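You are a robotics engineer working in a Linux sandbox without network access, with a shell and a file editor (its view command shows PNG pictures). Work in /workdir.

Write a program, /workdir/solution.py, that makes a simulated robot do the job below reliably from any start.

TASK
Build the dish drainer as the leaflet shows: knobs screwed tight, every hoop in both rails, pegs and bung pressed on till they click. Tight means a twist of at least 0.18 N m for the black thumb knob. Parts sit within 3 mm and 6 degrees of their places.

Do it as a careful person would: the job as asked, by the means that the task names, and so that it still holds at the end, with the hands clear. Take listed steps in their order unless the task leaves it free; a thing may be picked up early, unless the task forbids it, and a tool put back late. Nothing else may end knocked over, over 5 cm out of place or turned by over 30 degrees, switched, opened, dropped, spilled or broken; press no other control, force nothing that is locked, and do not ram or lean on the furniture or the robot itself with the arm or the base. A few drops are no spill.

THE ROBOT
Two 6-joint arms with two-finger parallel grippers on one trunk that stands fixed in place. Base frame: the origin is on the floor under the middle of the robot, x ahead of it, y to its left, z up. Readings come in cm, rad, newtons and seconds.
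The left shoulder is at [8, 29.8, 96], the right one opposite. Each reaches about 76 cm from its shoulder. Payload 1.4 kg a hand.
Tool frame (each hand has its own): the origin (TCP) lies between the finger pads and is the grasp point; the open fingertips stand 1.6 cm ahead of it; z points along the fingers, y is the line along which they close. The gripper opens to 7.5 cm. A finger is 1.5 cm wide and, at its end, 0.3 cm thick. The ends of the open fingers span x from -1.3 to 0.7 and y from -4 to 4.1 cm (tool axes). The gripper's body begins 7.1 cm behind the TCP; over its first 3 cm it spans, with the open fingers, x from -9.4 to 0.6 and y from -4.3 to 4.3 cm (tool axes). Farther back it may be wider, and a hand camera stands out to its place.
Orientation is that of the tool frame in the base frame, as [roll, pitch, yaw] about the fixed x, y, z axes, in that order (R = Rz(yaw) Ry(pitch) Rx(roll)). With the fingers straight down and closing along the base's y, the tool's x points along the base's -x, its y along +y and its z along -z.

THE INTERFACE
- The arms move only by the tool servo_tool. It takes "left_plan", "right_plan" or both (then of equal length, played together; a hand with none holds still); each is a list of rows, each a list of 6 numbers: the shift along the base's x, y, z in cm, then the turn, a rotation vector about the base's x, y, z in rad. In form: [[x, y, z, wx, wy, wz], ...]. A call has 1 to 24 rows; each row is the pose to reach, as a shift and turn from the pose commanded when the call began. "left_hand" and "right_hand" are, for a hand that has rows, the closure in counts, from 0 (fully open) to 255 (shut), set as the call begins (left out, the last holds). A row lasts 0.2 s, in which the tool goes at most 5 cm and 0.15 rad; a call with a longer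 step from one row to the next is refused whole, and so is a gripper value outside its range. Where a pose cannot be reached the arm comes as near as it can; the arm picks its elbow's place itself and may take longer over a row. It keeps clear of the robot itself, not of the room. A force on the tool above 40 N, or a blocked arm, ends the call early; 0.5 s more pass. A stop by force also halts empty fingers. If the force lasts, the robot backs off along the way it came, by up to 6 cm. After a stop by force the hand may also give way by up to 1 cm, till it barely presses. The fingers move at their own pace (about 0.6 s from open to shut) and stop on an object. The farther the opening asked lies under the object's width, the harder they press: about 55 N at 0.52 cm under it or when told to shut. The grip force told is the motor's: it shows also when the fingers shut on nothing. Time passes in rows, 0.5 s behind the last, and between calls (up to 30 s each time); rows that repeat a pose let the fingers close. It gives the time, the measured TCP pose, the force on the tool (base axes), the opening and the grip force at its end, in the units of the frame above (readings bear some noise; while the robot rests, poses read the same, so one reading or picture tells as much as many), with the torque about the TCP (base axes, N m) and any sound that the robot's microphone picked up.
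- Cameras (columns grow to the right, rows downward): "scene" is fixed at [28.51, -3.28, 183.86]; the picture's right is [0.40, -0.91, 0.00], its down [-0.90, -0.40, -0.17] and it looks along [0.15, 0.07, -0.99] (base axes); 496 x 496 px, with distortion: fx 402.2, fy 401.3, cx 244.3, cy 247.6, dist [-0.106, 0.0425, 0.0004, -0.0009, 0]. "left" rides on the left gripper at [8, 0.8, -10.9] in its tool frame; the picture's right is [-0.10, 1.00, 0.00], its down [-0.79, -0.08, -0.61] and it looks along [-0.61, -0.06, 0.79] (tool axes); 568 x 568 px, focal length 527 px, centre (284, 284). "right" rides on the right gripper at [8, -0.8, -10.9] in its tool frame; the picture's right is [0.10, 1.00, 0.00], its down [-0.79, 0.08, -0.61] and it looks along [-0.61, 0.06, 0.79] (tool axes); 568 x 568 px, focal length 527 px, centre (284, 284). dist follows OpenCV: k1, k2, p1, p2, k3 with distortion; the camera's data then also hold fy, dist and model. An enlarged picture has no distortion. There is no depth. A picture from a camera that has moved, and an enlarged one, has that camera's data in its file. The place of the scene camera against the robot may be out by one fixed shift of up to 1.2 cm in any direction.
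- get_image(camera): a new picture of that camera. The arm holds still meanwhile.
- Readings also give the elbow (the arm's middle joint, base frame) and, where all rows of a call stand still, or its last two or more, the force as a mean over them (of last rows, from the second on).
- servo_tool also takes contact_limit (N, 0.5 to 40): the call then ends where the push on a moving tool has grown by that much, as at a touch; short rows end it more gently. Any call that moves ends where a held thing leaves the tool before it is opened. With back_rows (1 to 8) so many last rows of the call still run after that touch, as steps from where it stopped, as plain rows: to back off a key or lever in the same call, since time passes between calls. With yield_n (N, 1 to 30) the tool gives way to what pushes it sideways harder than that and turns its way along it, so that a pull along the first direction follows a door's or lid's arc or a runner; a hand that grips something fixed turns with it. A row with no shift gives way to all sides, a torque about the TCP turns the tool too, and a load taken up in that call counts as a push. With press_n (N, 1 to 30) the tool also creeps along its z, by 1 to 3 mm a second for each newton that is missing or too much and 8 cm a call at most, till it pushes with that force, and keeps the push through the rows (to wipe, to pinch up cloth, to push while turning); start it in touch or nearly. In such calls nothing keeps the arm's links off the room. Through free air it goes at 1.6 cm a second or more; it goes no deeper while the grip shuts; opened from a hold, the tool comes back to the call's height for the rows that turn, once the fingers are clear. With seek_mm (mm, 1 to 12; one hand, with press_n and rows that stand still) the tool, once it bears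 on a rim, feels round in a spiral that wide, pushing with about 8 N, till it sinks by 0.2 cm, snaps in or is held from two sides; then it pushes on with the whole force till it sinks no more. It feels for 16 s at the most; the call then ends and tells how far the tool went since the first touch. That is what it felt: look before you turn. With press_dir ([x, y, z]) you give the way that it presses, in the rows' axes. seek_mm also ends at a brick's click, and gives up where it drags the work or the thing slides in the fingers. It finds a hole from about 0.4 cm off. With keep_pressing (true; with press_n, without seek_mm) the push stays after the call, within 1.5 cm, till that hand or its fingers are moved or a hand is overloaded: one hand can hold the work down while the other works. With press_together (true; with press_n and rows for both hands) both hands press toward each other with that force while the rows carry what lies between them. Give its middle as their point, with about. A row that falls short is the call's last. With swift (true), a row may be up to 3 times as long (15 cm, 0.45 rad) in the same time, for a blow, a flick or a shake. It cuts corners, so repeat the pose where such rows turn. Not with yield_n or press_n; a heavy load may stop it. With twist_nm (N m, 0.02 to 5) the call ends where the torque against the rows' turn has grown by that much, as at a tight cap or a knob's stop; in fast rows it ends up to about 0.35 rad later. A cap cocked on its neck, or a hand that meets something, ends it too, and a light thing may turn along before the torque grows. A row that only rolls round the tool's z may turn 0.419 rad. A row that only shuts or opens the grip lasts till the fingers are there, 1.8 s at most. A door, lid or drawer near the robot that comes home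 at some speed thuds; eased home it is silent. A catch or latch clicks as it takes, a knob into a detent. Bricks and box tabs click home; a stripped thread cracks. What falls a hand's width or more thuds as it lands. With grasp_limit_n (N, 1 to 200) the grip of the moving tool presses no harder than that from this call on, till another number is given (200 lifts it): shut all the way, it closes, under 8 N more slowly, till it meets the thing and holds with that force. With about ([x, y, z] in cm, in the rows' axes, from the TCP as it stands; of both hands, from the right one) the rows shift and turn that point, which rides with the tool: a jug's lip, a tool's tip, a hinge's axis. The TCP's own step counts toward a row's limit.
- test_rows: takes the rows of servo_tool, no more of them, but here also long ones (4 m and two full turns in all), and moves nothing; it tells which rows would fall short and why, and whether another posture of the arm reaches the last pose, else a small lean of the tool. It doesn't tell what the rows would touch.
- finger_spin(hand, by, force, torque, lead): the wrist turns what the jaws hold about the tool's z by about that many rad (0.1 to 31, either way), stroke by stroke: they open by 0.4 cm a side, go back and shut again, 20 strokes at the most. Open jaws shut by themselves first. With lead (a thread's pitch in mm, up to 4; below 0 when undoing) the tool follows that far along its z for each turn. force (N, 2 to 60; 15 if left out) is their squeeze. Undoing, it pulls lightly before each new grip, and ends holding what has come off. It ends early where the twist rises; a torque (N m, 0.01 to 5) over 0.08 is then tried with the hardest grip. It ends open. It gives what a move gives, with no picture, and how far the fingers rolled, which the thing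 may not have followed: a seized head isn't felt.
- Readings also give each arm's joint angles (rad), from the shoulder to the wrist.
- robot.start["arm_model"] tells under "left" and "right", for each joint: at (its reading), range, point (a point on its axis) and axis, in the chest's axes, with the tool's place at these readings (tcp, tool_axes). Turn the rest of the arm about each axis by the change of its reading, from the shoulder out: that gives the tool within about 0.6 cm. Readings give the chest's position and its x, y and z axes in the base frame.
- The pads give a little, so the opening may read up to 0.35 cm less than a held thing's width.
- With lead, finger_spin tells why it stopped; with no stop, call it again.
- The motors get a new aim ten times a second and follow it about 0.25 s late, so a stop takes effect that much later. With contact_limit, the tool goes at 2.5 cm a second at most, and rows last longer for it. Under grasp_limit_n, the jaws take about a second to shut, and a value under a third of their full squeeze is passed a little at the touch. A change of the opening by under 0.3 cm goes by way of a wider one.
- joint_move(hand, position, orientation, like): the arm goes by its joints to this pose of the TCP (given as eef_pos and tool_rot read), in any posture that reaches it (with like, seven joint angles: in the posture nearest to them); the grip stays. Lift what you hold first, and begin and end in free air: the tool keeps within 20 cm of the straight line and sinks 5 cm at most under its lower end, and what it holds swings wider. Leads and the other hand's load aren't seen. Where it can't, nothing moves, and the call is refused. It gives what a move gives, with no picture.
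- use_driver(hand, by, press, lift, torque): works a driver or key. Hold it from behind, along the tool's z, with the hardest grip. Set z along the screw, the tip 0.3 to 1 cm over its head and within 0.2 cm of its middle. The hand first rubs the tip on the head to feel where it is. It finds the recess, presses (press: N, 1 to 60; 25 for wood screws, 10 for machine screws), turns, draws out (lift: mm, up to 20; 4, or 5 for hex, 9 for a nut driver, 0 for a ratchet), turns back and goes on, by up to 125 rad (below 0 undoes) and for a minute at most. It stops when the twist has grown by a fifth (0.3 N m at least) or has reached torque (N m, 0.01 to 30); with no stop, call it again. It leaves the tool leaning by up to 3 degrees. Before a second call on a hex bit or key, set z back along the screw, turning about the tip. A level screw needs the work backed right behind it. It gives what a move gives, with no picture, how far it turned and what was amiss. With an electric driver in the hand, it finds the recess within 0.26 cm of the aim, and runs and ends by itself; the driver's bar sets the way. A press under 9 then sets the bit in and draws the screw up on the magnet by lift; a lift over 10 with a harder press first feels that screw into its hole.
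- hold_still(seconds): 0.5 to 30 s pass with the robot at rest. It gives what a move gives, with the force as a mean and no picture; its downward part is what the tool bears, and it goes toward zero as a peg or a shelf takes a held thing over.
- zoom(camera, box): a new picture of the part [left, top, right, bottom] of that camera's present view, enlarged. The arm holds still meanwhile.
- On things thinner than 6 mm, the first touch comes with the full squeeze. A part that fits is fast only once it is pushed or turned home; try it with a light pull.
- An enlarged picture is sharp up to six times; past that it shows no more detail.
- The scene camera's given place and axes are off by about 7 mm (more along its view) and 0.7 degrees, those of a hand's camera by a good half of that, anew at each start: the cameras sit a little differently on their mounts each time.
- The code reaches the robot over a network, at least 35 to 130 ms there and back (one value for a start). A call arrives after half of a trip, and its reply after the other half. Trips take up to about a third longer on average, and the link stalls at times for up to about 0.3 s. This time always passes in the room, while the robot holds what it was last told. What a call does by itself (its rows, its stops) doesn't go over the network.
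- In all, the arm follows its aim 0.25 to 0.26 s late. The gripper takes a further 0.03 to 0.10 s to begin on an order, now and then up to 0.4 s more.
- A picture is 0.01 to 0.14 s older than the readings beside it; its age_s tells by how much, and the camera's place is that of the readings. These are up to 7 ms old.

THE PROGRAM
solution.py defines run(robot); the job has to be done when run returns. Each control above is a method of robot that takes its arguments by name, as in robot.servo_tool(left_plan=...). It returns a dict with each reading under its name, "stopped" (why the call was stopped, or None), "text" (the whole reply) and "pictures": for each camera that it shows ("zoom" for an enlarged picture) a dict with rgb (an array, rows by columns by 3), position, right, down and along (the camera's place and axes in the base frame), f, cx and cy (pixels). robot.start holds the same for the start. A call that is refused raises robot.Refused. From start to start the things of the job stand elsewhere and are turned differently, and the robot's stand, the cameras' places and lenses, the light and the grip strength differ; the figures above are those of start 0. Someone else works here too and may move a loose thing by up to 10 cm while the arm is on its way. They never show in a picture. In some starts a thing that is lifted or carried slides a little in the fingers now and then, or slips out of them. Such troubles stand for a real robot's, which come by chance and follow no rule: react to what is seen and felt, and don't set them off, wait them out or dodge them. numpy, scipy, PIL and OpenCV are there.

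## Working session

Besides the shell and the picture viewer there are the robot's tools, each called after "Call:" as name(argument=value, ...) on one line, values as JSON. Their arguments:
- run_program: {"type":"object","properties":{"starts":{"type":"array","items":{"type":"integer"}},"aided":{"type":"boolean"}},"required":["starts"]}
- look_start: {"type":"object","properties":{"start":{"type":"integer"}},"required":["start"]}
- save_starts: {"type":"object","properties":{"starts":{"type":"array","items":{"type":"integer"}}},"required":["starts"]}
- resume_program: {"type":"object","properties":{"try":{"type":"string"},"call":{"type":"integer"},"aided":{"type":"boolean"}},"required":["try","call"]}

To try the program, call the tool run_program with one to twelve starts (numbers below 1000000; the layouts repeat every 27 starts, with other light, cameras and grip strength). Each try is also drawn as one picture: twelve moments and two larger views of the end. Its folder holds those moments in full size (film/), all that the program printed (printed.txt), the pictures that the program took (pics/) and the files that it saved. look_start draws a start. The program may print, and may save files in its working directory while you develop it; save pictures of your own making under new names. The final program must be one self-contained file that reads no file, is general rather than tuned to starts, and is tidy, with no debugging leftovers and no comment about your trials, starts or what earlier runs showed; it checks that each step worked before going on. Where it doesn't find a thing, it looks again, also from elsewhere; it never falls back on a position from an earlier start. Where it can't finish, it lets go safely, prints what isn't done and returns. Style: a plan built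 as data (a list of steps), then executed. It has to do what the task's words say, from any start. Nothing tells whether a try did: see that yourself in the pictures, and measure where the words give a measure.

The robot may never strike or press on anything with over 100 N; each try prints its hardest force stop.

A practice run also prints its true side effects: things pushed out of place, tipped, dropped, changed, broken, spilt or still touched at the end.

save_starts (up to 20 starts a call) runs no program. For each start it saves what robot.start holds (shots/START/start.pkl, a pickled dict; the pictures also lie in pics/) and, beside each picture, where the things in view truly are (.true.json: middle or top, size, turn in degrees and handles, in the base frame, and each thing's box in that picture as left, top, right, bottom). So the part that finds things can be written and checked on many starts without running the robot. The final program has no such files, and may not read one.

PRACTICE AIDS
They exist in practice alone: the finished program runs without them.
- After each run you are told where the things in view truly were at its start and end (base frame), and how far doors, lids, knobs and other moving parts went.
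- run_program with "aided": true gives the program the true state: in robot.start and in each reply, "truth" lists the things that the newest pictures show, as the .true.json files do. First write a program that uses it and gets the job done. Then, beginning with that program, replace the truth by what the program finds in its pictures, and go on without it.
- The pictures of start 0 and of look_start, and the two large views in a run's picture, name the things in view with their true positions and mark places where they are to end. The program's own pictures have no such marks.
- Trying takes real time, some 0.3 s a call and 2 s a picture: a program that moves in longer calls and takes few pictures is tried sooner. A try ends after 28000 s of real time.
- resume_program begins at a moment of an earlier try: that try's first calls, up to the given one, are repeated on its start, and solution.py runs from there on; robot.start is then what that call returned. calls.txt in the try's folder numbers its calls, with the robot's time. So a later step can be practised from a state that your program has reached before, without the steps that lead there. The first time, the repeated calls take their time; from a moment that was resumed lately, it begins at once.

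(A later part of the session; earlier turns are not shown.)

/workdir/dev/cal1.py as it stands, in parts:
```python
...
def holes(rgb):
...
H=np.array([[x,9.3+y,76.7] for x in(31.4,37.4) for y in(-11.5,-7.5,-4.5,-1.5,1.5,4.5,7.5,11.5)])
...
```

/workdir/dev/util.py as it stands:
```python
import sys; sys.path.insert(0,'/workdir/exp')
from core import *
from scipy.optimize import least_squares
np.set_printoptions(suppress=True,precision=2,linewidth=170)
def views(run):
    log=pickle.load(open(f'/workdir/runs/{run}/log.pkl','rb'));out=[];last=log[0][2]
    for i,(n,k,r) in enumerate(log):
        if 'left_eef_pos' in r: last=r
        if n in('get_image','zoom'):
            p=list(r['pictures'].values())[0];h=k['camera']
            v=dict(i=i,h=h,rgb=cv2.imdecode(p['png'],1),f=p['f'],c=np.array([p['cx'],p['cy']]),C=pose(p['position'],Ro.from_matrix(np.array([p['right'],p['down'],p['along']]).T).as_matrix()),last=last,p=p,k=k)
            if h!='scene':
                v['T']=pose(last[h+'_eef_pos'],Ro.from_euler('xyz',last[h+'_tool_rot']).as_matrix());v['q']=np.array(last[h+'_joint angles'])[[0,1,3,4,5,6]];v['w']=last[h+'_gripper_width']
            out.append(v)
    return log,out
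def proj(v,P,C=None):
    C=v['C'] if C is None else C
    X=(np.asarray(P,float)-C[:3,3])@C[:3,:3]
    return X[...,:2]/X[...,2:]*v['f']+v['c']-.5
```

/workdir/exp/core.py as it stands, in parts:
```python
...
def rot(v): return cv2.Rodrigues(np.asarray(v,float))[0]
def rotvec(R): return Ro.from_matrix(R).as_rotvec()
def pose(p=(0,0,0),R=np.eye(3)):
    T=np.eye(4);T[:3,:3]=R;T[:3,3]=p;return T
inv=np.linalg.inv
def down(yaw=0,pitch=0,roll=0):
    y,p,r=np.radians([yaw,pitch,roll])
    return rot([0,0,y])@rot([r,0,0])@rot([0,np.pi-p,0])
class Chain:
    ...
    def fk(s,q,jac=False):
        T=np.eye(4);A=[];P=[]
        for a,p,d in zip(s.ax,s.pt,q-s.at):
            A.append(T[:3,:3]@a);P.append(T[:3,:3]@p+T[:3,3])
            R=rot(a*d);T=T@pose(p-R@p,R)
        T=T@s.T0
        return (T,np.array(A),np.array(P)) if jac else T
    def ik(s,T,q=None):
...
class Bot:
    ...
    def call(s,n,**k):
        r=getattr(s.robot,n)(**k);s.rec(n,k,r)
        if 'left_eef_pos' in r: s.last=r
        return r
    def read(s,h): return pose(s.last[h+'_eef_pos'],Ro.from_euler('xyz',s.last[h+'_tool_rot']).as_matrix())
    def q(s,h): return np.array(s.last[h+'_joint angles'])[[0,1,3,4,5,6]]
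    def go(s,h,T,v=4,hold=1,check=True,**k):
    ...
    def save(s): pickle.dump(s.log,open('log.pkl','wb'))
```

View /workdir/tmp/a.png

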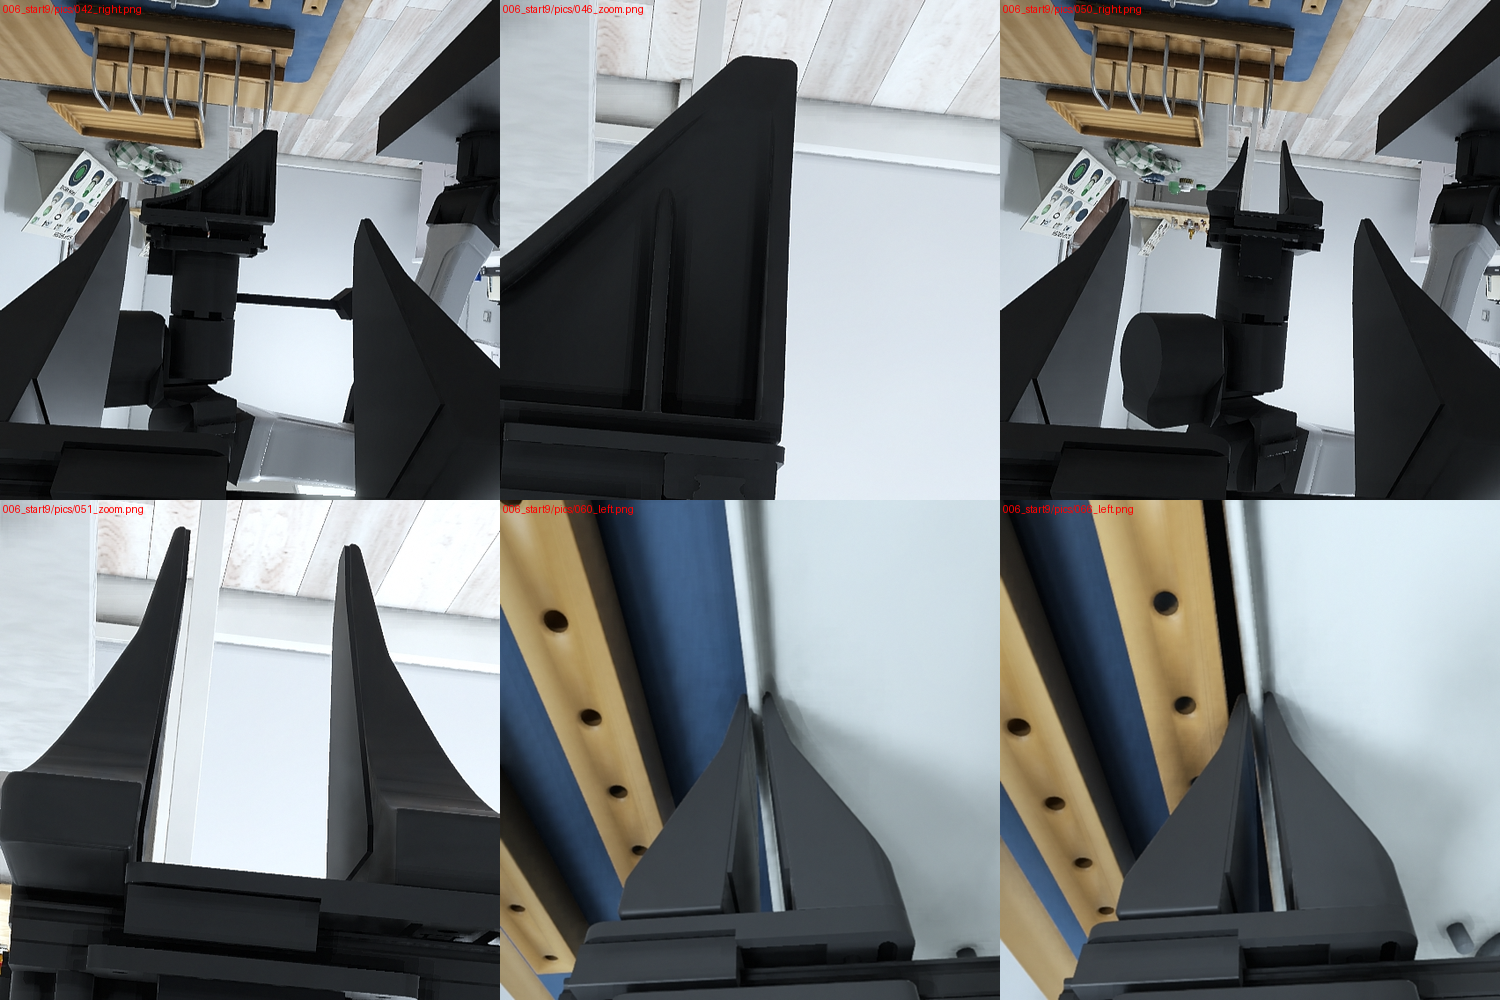

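```bash
cd /workdir/dev; python3 - <<'EOF'
from util import *
log,V=views('006_start9')
for n,k,r in log[-13:]:
    if n=='servo_tool': print(np.array(k['left_plan'][-1]),r['left_eef_pos'],r['left_tool_rot'],r['left_joint angles'],r['left_contact_force'],r['left_gripper_width'],r['left_grasp_force'])
# measure the finger from the side
for v in V:
    if v['h']=='right' and v['C'][2,3]>100: print(v['i'],v['f'],v['C'][:3,3],v['last']['left_eef_pos'])
EOF
```

```text
[  6.41  -2.08 -11.94   0.     0.     0.  ] [42.13, 9.65, 85.02] [3.114, -0.007, 1.581] [0.609, 0.709, 0.0, 1.386, 1.03, 1.593, -0.951] [-8.3, 4.4, 0.9] 2.99 0.2
[0 0 0 0 0 0] [42.25, 9.59, 85.06] [3.112, -0.004, 1.582] [0.607, 0.709, 0.0, 1.382, 1.028, 1.59, -0.955] [-7.0, 4.5, 1.2] 2.53 0.0
[ 0.08 -0.06 -8.11 -0.   -0.   -0.  ] [42.16, 9.54, 77.02] [3.119, -0.009, 1.579] [0.609, 0.841, 0.0, 1.491, 0.794, 1.59, -0.953] [-1.5, 0.1, 6.7] 2.53 0.0
[0 0 0 0 0 0] [42.26, 9.5, 77.03] [3.114, -0.007, 1.574] [0.611, 0.841, 0.0, 1.492, 0.791, 1.592, -0.956] [1.5, 0.1, 7.1] 0.38 53.8
[-1.3  -0.01  0.09 -0.   -0.   -0.  ] [41.98, 9.35, 77.07] [3.077, 0.0, 1.567] [0.623, 0.808, 0.0, 1.553, 0.73, 1.607, -0.951] [9.4, -2.3, 4.4] 0.38 53.7
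[-2.   -0.02 -0.02 -0.   -0.   -0.  ] [41.71, 9.27, 77.11] [3.007, 0.0, 1.564] [0.644, 0.759, 0.0, 1.649, 0.625, 1.651, -0.937] [15.0, -1.3, 0.5] 0.47 54.2
[-2.   -0.02 -0.02 -0.   -0.   -0.  ] [39.65, 9.14, 77.09] [2.998, 0.005, 1.593] [0.677, 0.71, 0.0, 1.742, 0.578, 1.658, -0.876] [13.1, -1.3, 0.4] 0.52 54.1
[-2.   -0.02 -0.02 -0.    0.   -0.  ] [37.63, 9.06, 77.1] [3.006, 0.01, 1.583] [0.709, 0.663, 0.0, 1.824, 0.543, 1.653, -0.853] [12.6, -2.9, 1.2] 0.51 54.1
[0 0 0 0 0 0] [37.1, 9.05, 77.11] [3.023, 0.002, 1.571] [0.716, 0.663, 0.0, 1.826, 0.56, 1.648, -0.859] [6.3, -1.5, 3.5] 1.94 0.1
[-0.13  0.11 13.02  0.    0.   -0.  ] [35.1, 9.39, 89.61] [3.105, -0.004, 1.567] [0.721, 0.442, 0.0, 1.62, 1.052, 1.597, -0.852] [0.8, 1.3, -3.2] 1.99 0.0
37 526.6 [ 37.59 -27.95 107.94] [35.78, 11.87, 96.72]
38 2393.1 [ 37.6  -27.94 107.93] [35.78, 11.87, 96.72]
40 526.6 [ 37.63 -27.94 107.92] [35.74, 11.84, 96.74]
41 2393.1 [ 37.63 -27.94 107.92] [35.74, 11.84, 96.74]
44 526.6 [ 37.63 -27.95 107.92] [35.79, 11.73, 96.58]
45 2393.1 [ 37.63 -27.95 107.92] [35.79, 11.73, 96.58]
```

```bash
cd /workdir
cat > exp/e4.py <<'EOF'
def run(robot):
    b=Bot(robot);h='left';ch=b.chain[h];rng=np.random.default_rng(0);out=[]
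    def note(tag):
        qc=ch.ik(b.cmd[h],b.q(h));out.append((tag,b.cmd[h].copy(),b.read(h),b.q(h),qc,b.last[h+'_contact_force']))
    def rows(Ts):
        T0=b.cmd[h];b.call('servo_tool',left_plan=[list(T[:3,3]-T0[:3,3])+list(rotvec(T[:3,:3]@T0[:3,:3].T)) for T in Ts]);b.cmd[h]=Ts[-1]
    T=pose([38,15,86],down());b.go(h,T);note('far')
    for i in range(3): b.go(h,T);note('stay')
    for i in range(40):
        b.go(h,pose(rng.normal(0,.12,3))@b.cmd[h],hold=0);note('small')
    for i in range(20):
        b.go(h,pose(rng.normal(0,1.2,3))@T,v=.5,hold=0);note('mid')
    for k in range(2):
        b.go(h,T)
        for i in range(10): b.go(h,pose([0,0,-.3])@b.cmd[h],hold=0);note('down')
    for per in(1,2):
      for i in range(12):
        G=pose(rng.normal(0,.3,3))@T;q=ch.ik(G,b.q(h));F=ch.fk(q)
        rows([G@inv(F)@ch.fk(q+np.array([1,1,-1,1,1,1])*.016*a*(-1)**j) for j,a in enumerate(np.linspace(1,0,9)) for _ in range(per)]);note('dither%d'%per)
    pickle.dump(out,open('out.pkl','wb'))
EOF
cat exp/core.py exp/e4.py > solution.py
```

```text
(no output)
```

Call:
run_program(starts=[9,1])

```text
start 9: the program ran to its end; ended at 171 s after 110 calls; force stops 0; side effects: none; picture: runs/007_start9/film.png
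truly, at the start (base frame, cm): drainer base middle [51.9, 4.3, 76.5], turned -90.0 degrees; beech rail middle [31.4, 9.3, 75.7], turned -90.0 degrees; beech rail middle [37.4, 9.3, 75.7], turned -90.0 degrees; wire hoop middle [34.8, 35.3, 80.2], turned -90.0 degrees; wire hoop middle [39.4, 35.3, 80.2], turned -90.0 degrees; wire hoop middle [44.0, 35.3, 80.2], turned -90.0 degrees; wire hoop middle [48.6, 35.3, 80.2], turned -90.0 degrees; wire hoop middle [53.2, 35.3, 80.2], turned -90.0 degrees; wire hoop middle [57.8, 35.3, 80.2], turned -90.0 degrees; cutlery cup middle [42.2, -28.4, 78.7], turned -179.0 degrees; cutlery divider middle [56.3, -33.9, 79.6], turned -48.0 degrees; black thumb knob middle [27.1, -41.4, 74.9], turned 160.0 degrees; black thumb knob middle [44.6, -48.1, 74.9], turned -126.0 degrees; black thumb knob middle [28.8, -17.3, 75.6], turned -133.0 degrees; black thumb knob middle [38.9, -20.8, 75.6], turned 5.0 degrees; glass peg middle [33.9, -11.0, 79.4], turned 144.0 degrees
truly, at the end (base frame, cm): drainer base middle [51.9, 4.3, 76.5], turned -90.0 degrees; beech rail middle [31.4, 9.3, 75.7], turned -90.0 degrees; beech rail middle [37.4, 9.3, 75.7], turned -90.0 degrees; wire hoop middle [34.8, 35.3, 80.2], turned -90.0 degrees; wire hoop middle [39.4, 35.3, 80.2], turned -90.0 degrees; wire hoop middle [44.0, 35.3, 80.2], turned -90.0 degrees; wire hoop middle [48.6, 35.3, 80.2], turned -90.0 degrees; wire hoop middle [53.2, 35.3, 80.2], turned -90.0 degrees; wire hoop middle [57.8, 35.3, 80.2], turned -90.0 degrees; cutlery cup middle [42.2, -28.4, 78.7], turned -179.0 degrees; cutlery divider middle [56.3, -33.9, 79.6], turned -48.0 degrees; black thumb knob middle [27.1, -41.4, 74.9], turned 160.0 degrees; black thumb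 knob middle [44.6, -48.1, 74.9], turned -126.0 degrees; black thumb knob middle [28.8, -17.3, 75.6], turned -133.0 degrees; black thumb knob middle [38.9, -20.8, 75.6], turned 5.0 degrees; glass peg middle [33.9, -11.0, 79.4], turned 144.0 degrees

start 1: the program ran to its end; ended at 170 s after 110 calls; force stops 0; side effects: none; picture: runs/007_start1/film.png
truly, at the start (base frame, cm): drainer base middle [57.0, 11.0, 76.5], turned -90.0 degrees; beech rail middle [36.5, 16.0, 75.7], turned -90.0 degrees; beech rail middle [42.5, 16.0, 75.7], turned -90.0 degrees; wire hoop middle [39.8, 42.0, 80.2], turned -90.0 degrees; wire hoop middle [44.4, 42.0, 80.2], turned -90.0 degrees; wire hoop middle [49.0, 42.0, 80.2], turned -90.0 degrees; wire hoop middle [53.6, 42.0, 80.2], turned -90.0 degrees; wire hoop middle [58.2, 42.0, 80.2], turned -90.0 degrees; wire hoop middle [62.8, 42.0, 80.2], turned -90.0 degrees; cutlery cup middle [50.2, -28.5, 78.7], turned 69.0 degrees; cutlery divider middle [40.1, -17.3, 79.6], turned -80.0 degrees; black thumb knob middle [44.0, 0.1, 75.6], turned 155.0 degrees; black thumb knob middle [43.2, -26.5, 75.6], turned -113.0 degrees; black thumb knob middle [40.8, -32.4, 74.9], turned -110.0 degrees; black thumb knob middle [39.2, -8.9, 75.6], turned 57.0 degrees; glass peg middle [33.5, -24.4, 79.4], turned -169.0 degrees
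truly, at the end (base frame, cm): drainer base middle [57.0, 11.0, 76.5], turned -90.0 degrees; beech rail middle [36.5, 16.0, 75.7], turned -90.0 degrees; beech rail middle [42.5, 16.0, 75.7], turned -90.0 degrees; wire hoop middle [39.8, 42.0, 80.2], turned -90.0 degrees; wire hoop middle [44.4, 42.0, 80.2], turned -90.0 degrees; wire hoop middle [49.0, 42.0, 80.2], turned -90.0 degrees; wire hoop middle [53.6, 42.0, 80.2], turned -90.0 degrees; wire hoop middle [58.2, 42.0, 80.2], turned -90.0 degrees; wire hoop middle [62.8, 42.0, 80.2], turned -90.0 degrees; cutlery cup middle [50.2, -28.5, 78.7], turned 69.0 degrees; cutlery divider middle [40.1, -17.3, 79.6], turned -80.0 degrees; black thumb knob middle [44.0, 0.1, 75.6], turned 155.0 degrees; black thumb knob middle [43.2, -26.5, 75.6], turned -113.0 degrees; black thumb knob middle [40.8, -32.4, 74.9], turned -110.0 degrees; black thumb knob middle [39.2, -8.9, 75.6], turned 57.0 degrees; glass peg middle [33.5, -24.4, 79.4], turned -169.0 degrees
```

```bash
cd /workdir/dev; cat > t.py <<'EOF'
from util import *
for s in(9,1):
    o=pickle.load(open(f'../runs/007_start{s}/out.pkl','rb'))
    for tag in('far','stay','small','mid','down','dither1','dither2'):
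        E=np.array([np.r_[(r[:3,3]-c[:3,3])*10,1000*(q-qc)] for t,c,r,q,qc,F in o if t==tag])
        print(s,tag,'mean',E.mean(0).round(1),'sd',E.std(0).round(1))
    if s==9:
      for i in list(range(1,20))+list(range(44,52))+list(range(64,72)):
        t,c,r,q,qc,F=o[i];print(t,'dc',((qc-o[i-1][4])*1000).round().astype(int),'dq',((q-o[i-1][3])*1000).round().astype(int),'e',((q-qc)*1000).round().astype(int),F)
EOF
python3 t.py | sed 's/  */ /g'
```

```text
9 far mean [ 0.3 1.7 2.3 -7. -4. -1.8 6.2 -4.7 -14. ] sd [0. 0. 0. 0. 0. 0. 0. 0. 0.]
9 stay mean [ 0.9 1. 2. -5. -2. -5.8 6.2 -4.7 -11. ] sd [0. 0. 0. 0. 0. 0. 0. 0. 0.]
9 small mean [ 0.7 -0.9 -1.1 -0.7 7.6 -6.5 1.6 -4.4 0.4] sd [1.2 0.9 1.4 1.6 4.3 4.2 4.6 0.5 4.9]
9 mid mean [-0.3 0. -0. -1.6 0.1 0.9 -0.2 -4.2 -4.3] sd [1.4 1.2 1.4 2. 5.1 4.4 9.2 0.5 8.8]
9 down mean [-0.7 -0.5 1.6 -0.5 -1.6 -3.1 7.2 -3.7 4. ] sd [0.4 0.4 1.2 1.4 2.7 2.9 3.9 0. 1. ]
9 dither1 mean [ 0.8 -0.1 -0.2 -0.3 2. -2.8 -0.5 2.1 -0.6] sd [1.1 0.3 0.7 1.3 1.9 4. 2.6 0.6 4.4]
9 dither2 mean [ 0.2 0.2 -0.2 -0.5 1.1 -0.7 0.1 1.3 -1.2] sd [0.7 0.5 0.6 1.1 2. 3.1 1.8 1.3 1.4]
stay dc [0 0 0 0 0 0] dq [ 2 2 -4 0 0 3] e [ -5 -2 -6 6 -5 -11] [-7.0, 3.0, -0.1]
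stay dc [0 0 0 0 0 0] dq [0 0 0 0 0 0] e [ -5 -2 -6 6 -5 -11] [-5.6, 2.6, 0.1]
stay dc [0 0 0 0 0 0] dq [0 0 0 0 0 0] e [ -5 -2 -6 6 -5 -11] [-5.8, 2.6, 0.2]
small dc [ 0 0 -3 3 0 0] dq [ 1 4 -7 1 0 2] e [ -4 2 -10 4 -5 -9] [-7.8, 2.5, -0.3]
small dc [ 1 1 -3 2 0 1] dq [2 0 0 0 0 2] e [-4 2 -7 2 -5 -9] [-4.4, 3.8, 0.9]
small dc [-4 5 -4 -1 0 -4] dq [-3 3 -2 0 0 0] e [-2 0 -5 3 -5 -4] [-7.1, 3.3, 0.4]
small dc [ 3 -4 6 -2 0 3] dq [ 3 0 0 -1 0 0] e [ -3 4 -11 4 -5 -8] [-0.3, 1.3, 1.4]
small dc [ 3 -7 17 -10 0 3] dq [ 2 -3 23 -2 0 3] e [-4 8 -5 12 -5 -8] [7.6, -2.7, -1.5]
small dc [ 2 -1 4 -2 0 2] dq [ 5 -2 5 -4 0 4] e [-1 7 -4 11 -5 -6] [6.4, -1.9, -1.7]
small dc [-3 0 0 -1 0 -3] dq [-3 0 0 -1 0 2] e [-1 7 -5 10 -5 -1] [1.7, -0.2, -1.1]
small dc [ 0 6 -11 5 0 0] dq [ 1 2 -10 0 0 0] e [ 0 3 -4 5 -5 -1] [-5.6, 1.6, -0.5]
small dc [-1 5 -4 -1 0 -1] dq [-1 1 -4 0 0 0] e [ 0 0 -4 6 -5 0] [-6.8, 2.6, 0.6]
small dc [ 2 -3 4 -1 0 2] dq [ 0 -1 0 0 0 0] e [-2 2 -8 7 -5 -2] [0.8, -0.6, 1.2]
small dc [ 2 -3 6 -3 0 2] dq [3 0 6 0 0 0] e [-1 5 -8 10 -5 -4] [4.5, -0.9, 0.0]
small dc [-1 1 -4 3 0 -1] dq [0 0 0 0 0 0] e [ 0 4 -5 7 -5 -3] [3.6, -0.6, 0.2]
small dc [ 1 -4 2 2 0 1] dq [0 0 3 0 0 0] e [-1 8 -4 5 -5 -4] [5.4, -2.5, -1.2]
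small dc [ 2 6 -17 11 0 2] dq [ 4 0 -14 3 0 1] e [ 1 2 -1 -3 -5 -5] [-3.6, 1.2, -1.1]
small dc [-4 4 -7 3 0 -4] dq [-4 1 -9 4 0 0] e [ 1 -1 -3 -2 -5 -1] [-6.4, 2.7, -0.8]
small dc [-4 -7 1 6 0 -4] dq [-5 -1 0 3 0 0] e [ 0 5 -3 -5 -5 3] [-1.9, 0.9, -1.4]
mid dc [-36 68 -35 -33 0 -36] dq [-36 58 -37 -17 0 -24] e [ 1 2 -7 13 -4 11] [-6.9, 2.4, 0.5]
mid dc [ 54 -58 135 -76 0 54] dq [ 47 -54 140 -82 -1 26] e [ -5 6 -2 7 -5 -16] [5.9, -1.9, -0.9]
mid dc [-11 -10 5 5 0 -11] dq [ -7 -11 7 0 0 2] e [-1 5 0 3 -5 -3] [5.6, -2.9, -1.5]
mid dc [ 32 24 -79 56 0 32] dq [ 33 16 -79 45 0 24] e [ 0 -3 0 -8 -5 -11] [-5.8, 2.9, -0.4]
mid dc [-84 21 -19 -2 0 -84] dq [-84 23 -23 2 1 -66] e [ 0 -1 -4 -4 -4 7] [-5.9, 1.7, -0.5]
mid dc [ -9 10 -74 64 0 -9] dq [ -9 7 -66 57 0 -10] e [ 0 -4 4 -11 -4 6] [-7.6, 2.7, 0.0]
mid dc [ 43 -123 228 -105 0 43] dq [ 39 -110 222 -87 0 22] e [ -4 9 -1 7 -4 -15] [6.6, -2.2, -0.9]
mid dc [ -7 124 -191 67 0 -7] dq [ -5 108 -182 51 0 2] e [-2 -7 8 -9 -4 -6] [-7.6, 2.2, -0.9]
down dc [-40 -76 123 -47 0 -40] dq [-40 -68 110 -26 1 -23] e [ 0 5 -5 7 -4 5] [5.1, -2.2, 0.8]
down dc [ 0 4 6 -10 0 0] dq [ 0 1 7 -11 0 0] e [ 0 2 -4 7 -4 5] [3.4, -1.3, 1.1]
down dc [ 0 4 6 -10 0 0] dq [ 0 0 4 -7 0 0] e [ 0 -2 -6 10 -4 5] [-0.2, 0.0, 2.8]
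down dc [ 0 4 6 -10 0 0] dq [ 0 7 3 -10 0 0] e [ 0 0 -9 10 -4 5] [-0.7, 0.6, 3.2]
down dc [ 0 4 6 -10 0 0] dq [ 2 0 14 -12 0 0] e [ 2 -4 -1 9 -4 5] [0.4, 0.4, 1.9]
down dc [ 0 5 6 -10 0 0] dq [ 0 4 4 -11 0 0] e [ 2 -5 -3 8 -4 5] [-0.1, 0.6, 2.6]
down dc [ 0 5 5 -10 0 0] dq [ 0 7 3 -8 0 0] e [ 2 -2 -5 10 -4 5] [0.1, 0.2, 3.0]
down dc [ 0 5 5 -10 0 0] dq [ -2 7 9 -14 0 0] e [ 0 0 -2 6 -4 5] [-0.8, -0.2, 3.2]
1 far mean [-0.8 -1.2 1.5 2.1 -2.5 -1. 6. -4.8 -4.9] sd [0. 0. 0. 0. 0. 0. 0. 0. 0.]
1 stay mean [-0.7 -1.4 1.5 2.1 -2.5 -3. 6. -3.9 -2. ] sd [0.1 0. 0. 0. 0. 0. 0. 0. 0. ]
1 small mean [ 0.1 -0.6 -0.8 -0.9 2.4 -0.5 -1.1 -4.4 0.5] sd [1.2 0.5 1.3 1.6 4. 3.4 5. 0.5 3.3]
1 mid mean [-0.4 0.2 0.4 -2. -0.5 -0. 2.4 -4.5 -2.7] sd [1.6 0.9 1.3 1.7 5.1 4.1 9.2 0.5 7.6]
1 down mean [-1.6 -0.2 1.9 -0.9 -3.8 -0.9 10.2 -4.1 6. ] sd [0.3 0.2 1.3 1. 3.2 1.8 2.6 0.4 1. ]
1 dither1 mean [ 0. 0.5 -0.3 -0.7 -0.1 1.6 -0.7 2.3 0.7] sd [0.5 0.4 0.4 1.3 1.1 1.3 1.6 0.8 3.6]
1 dither2 mean [ 0.3 0.5 -0. -1.4 1. -1.5 1.3 1.1 -1.4] sd [0.6 0.4 0.5 1.3 1.4 1.9 0.8 1.4 1.5]
```

```bash
cd /workdir
cd dev; cat > t.py <<'EOF'
from util import *
log,V=views('006_start9')
# pixel convention: warp zoom onto its full picture
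full=None
for v in V[:14]:
    if v['f']<530: full=v;continue
    s=full['f']/v['f'];M=np.c_[np.eye(2)*s,full['c']-.5-(v['c']-.5)*s]
    g=cv2.GaussianBlur(v['rgb'].mean(2).astype(np.float32),(0,0),.7/s)
    w=cv2.warpAffine(g,M,(568,568));m=cv2.erode((w>0).astype(np.uint8),np.ones((7,7)))
    try: print(v['rgb'].shape,round(1/s,2),cv2.findTransformECC(full['rgb'].mean(2).astype(np.float32),w,np.eye(2,3,dtype=np.float32),cv2.MOTION_TRANSLATION,(3,50,1e-5),m,3)[1][:,2])
    except Exception as e: print('x')
from PIL import Image
a=[v for v in V if v['f']<530]
Image.fromarray(np.hstack([cv2.resize(a[1]['rgb'][:330,100:500],None,fx=2,fy=2,interpolation=cv2.INTER_CUBIC),cv2.resize(a[2]['rgb'][:330,100:500],None,fx=2,fy=2,interpolation=cv2.INTER_CUBIC)])).save('../tmp/a.png')
EOF
python3 t.py
```

```text
(568, 568, 3) 1.38 [-0.12 -0.8 ]
(568, 568, 3) 5.92 [-0.28 -2.17]
(568, 568, 3) 2.99 [ 0.93 -4.02]
(568, 568, 3) 2.23 [ 0.78 -2.8 ]
(568, 568, 3) 3.12 [ 0.04 -1.22]
(568, 568, 3) 3.4 [ 0.19 -1.42]
(568, 568, 3) 2.61 [ 0.51 -0.99]
(568, 568, 3) 2.78 [ 0.24 -1.76]
(568, 568, 3) 4.03 [-0.14 -1.5 ]
```

View /workdir/tmp/a.png

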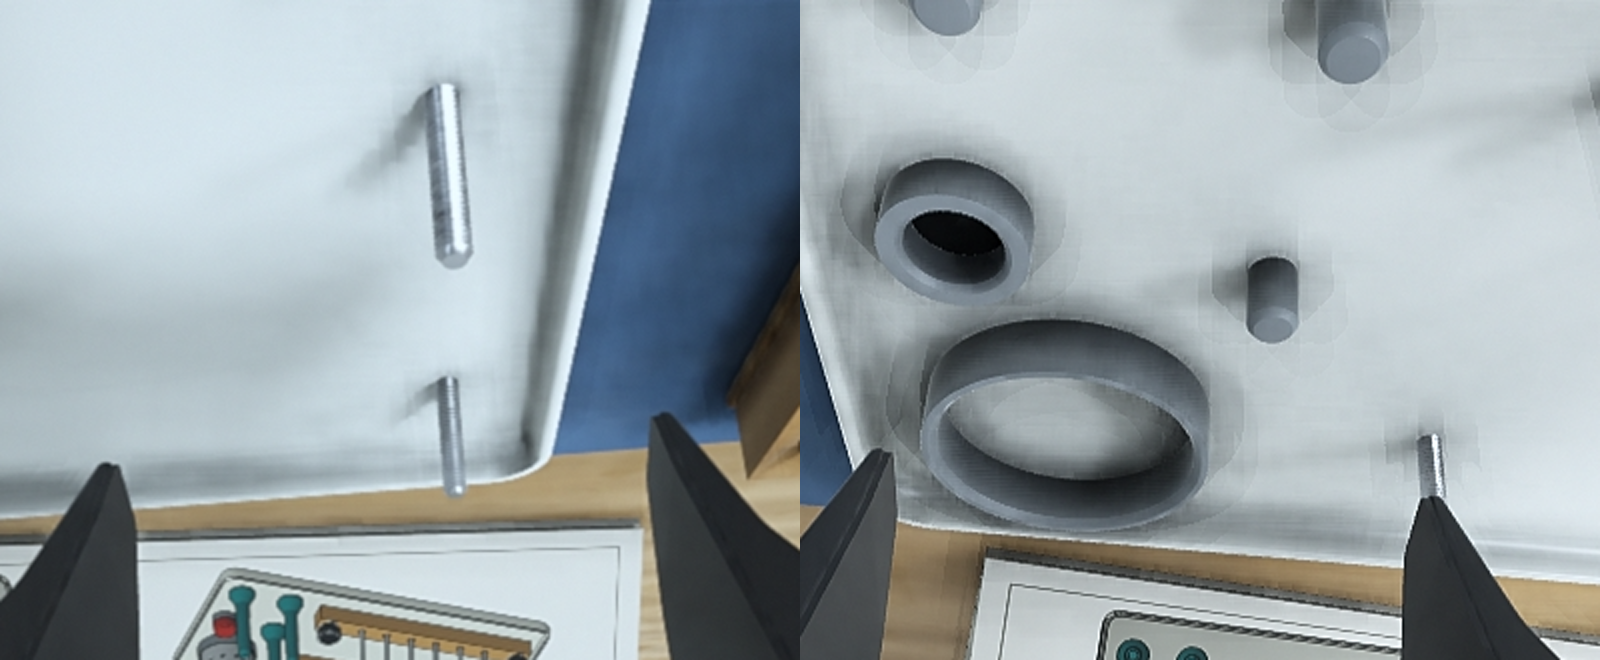

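```bash
cd /workdir/dev; cat > t.py <<'EOF'
from util import *
log,V=views('006_start9')
full=None
for v in V[:22]:
    if v['f']<530: full=v;continue
    s=full['f']/v['f'];M=np.c_[np.eye(2)*s,full['c']-.5-(v['c']-.5)*s]
    g=cv2.GaussianBlur(v['rgb'].max(2).astype(np.float32),(0,0),.7/s)
    w=cv2.warpAffine(g,M,(568,568));m=cv2.erode((w>0).astype(np.uint8),np.ones((7,7)))
    F=full['rgb'].max(2).astype(np.float32);o=[]
    for tip in([(155,237),(432,210)] if v['h']=='left' else [(141,228),(416,251)]):
        k=np.zeros_like(m);cv2.circle(k,(tip[0],tip[1]+6),16,1,-1);k&=m
        if k.sum()>400: o.append(cv2.findTransformECC(np.minimum(F,110),np.minimum(w,110),np.eye(2,3,dtype=np.float32),cv2.MOTION_TRANSLATION,(3,50,1e-5),k,3)[1][:,2])
    print(round(1/s,2),o,'cam moved',v['C'][:3,3]-full['C'][:3,3],np.degrees(rotvec(v['C'][:3,:3].T@full['C'][:3,:3])),full['p']['age_s'], 'vs last reading',(inv(v['T'])@v['C'])[:3,3])
EOF
python3 t.py
```

```text
1.38 [array([-0.1,  0.2], dtype=float32), array([0.28, 0.3 ], dtype=float32)] cam moved [ 0.01  0.   -0.01] [ 0.05 -0.01 -0.  ] 0.045 vs last reading [  8.04   0.65 -10.98]
5.92 [] cam moved [ 0.01  0.   -0.02] [ 0.06 -0.01 -0.  ] 0.045 vs last reading [  8.04   0.65 -10.97]
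2.99 [] cam moved [ 0.08 -0.01 -0.01] [0.19 0.02 0.03] 0.037 vs last reading [  7.96   0.61 -10.94]
2.23 [array([-0.07, -0.43], dtype=float32)] cam moved [ 0.09 -0.02 -0.01] [0.21 0.02 0.04] 0.037 vs last reading [  7.96   0.6  -10.94]
3.12 [] cam moved [0.01 0.01 0.  ] [ 0.04  0.05 -0.04] 0.039 vs last reading [  8.    -0.74 -10.92]
3.4 [] cam moved [ 0.01  0.02 -0.01] [ 0.07  0.08 -0.06] 0.039 vs last reading [  8.    -0.73 -10.91]
2.61 [array([-0.07,  0.39], dtype=float32)] cam moved [ 0.02  0.02 -0.01] [ 0.07  0.09 -0.07] 0.039 vs last reading [  7.99  -0.73 -10.9 ]
2.78 [] cam moved [0.02 0.   0.  ] [ 0.07 -0.01 -0.01] 0.034 vs last reading [  7.96  -0.74 -10.89]
4.03 [] cam moved [ 0.02  0.02 -0.04] [ 0.1  -0.02 -0.03] 0.034 vs last reading [  7.99  -0.73 -10.86]
2.06 [array([0.29, 0.55], dtype=float32)] cam moved [0.02 0.   0.  ] [ 0.09 -0.05  0.01] 0.029 vs last reading [  7.91  -0.75 -10.92]
2.96 [array([-0.21,  0.44], dtype=float32)] cam moved [ 0.02  0.01 -0.01] [ 0.1  -0.11  0.02] 0.029 vs last reading [  7.92  -0.74 -10.91]
2.16 [] cam moved [0.02 0.01 0.  ] [ 0.07 -0.06 -0.02] 0.035 vs last reading [  7.96  -0.74 -10.93]
4.54 [] cam moved [ 0.01  0.01 -0.01] [ 0.05 -0.07  0.04] 0.021 vs last reading [  7.99  -0.8  -10.93]
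4.54 [] cam moved [0. 0. 0.] [0. 0. 0.] 0.04 vs last reading [  8.01  -0.78 -10.95]
```

```bash
cd /workdir/dev; cat > t.py <<'EOF'
from util import *
from cal1 import holes,H
log,V=views('005_start9')
M=np.array([(inv(v['T'])@v['C'])[:3,3] for v in V if v['h']=='left']);print(M.mean(0),M.std(0))
out=[]
for v in V:
    if v['h']!='left': continue
    d=holes(v['rgb'])
    if len(d)<9: continue
    C=v['C']
    for th in(25,12,3):
        D=np.linalg.norm(d[:,None]-proj(v,H,C)[None],axis=2);ok=D.min(1)<th;j=D.argmin(1)[ok]
        if ok.sum()<5: break
        r=least_squares(lambda x:(proj(v,H[j],C@pose(x[:3],rot(x[3:])))-d[ok]).ravel(),np.zeros(6));C=C@pose(r.x[:3],rot(r.x[3:]))
    if ok.sum()>=9 and np.std(r.fun)<.3: v['Ct']=C;v['hp']=(H[j],d[ok]);out.append(v)
pickle.dump(out,open('../tmp/pnp9.pkl','wb'));print(len(out))
ims=[]
for z in(.4,1.5):
    yy,xx=np.meshgrid(np.arange(21,-21,-.025),np.arange(11,-11,-.025))
    P=np.stack([xx+51.9,yy+4.3,xx*0+74.7+z],-1);S=[]
    for v in out:
        u=proj(v,P,v['Ct']).astype(np.float32);w=cv2.remap(v['rgb'],u[...,0],u[...,1],1)[...,0].astype(np.float32)
        bad=(w==0)|((u[...,1]>205)&((u[...,0]<175)|(u[...,0]>420)))|(u[...,1]>450);w[bad]=np.nan;S.append(w)
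    im=cv2.cvtColor(np.nan_to_num(np.nanmedian(S,0)).astype(np.uint8),cv2.COLOR_GRAY2BGR)
    for y in range(-20,21):
        for x in range(-10,11): cv2.circle(im,(int((21-y)*40),int((11-x)*40)),2 if x%5==0 and y%5==0 else 0,(0,0,255),-1)
    ims.append(im)
cv2.imwrite('../tmp/a.png',np.hstack([ims[0][:,:300],ims[0][:,1000:],ims[1][:,1200:]]))
EOF
python3 t.py 2>&1 | grep -v -i warn
```

```text
[  8.04   0.69 -11.  ] [0.11 0.05 0.03]
17
```

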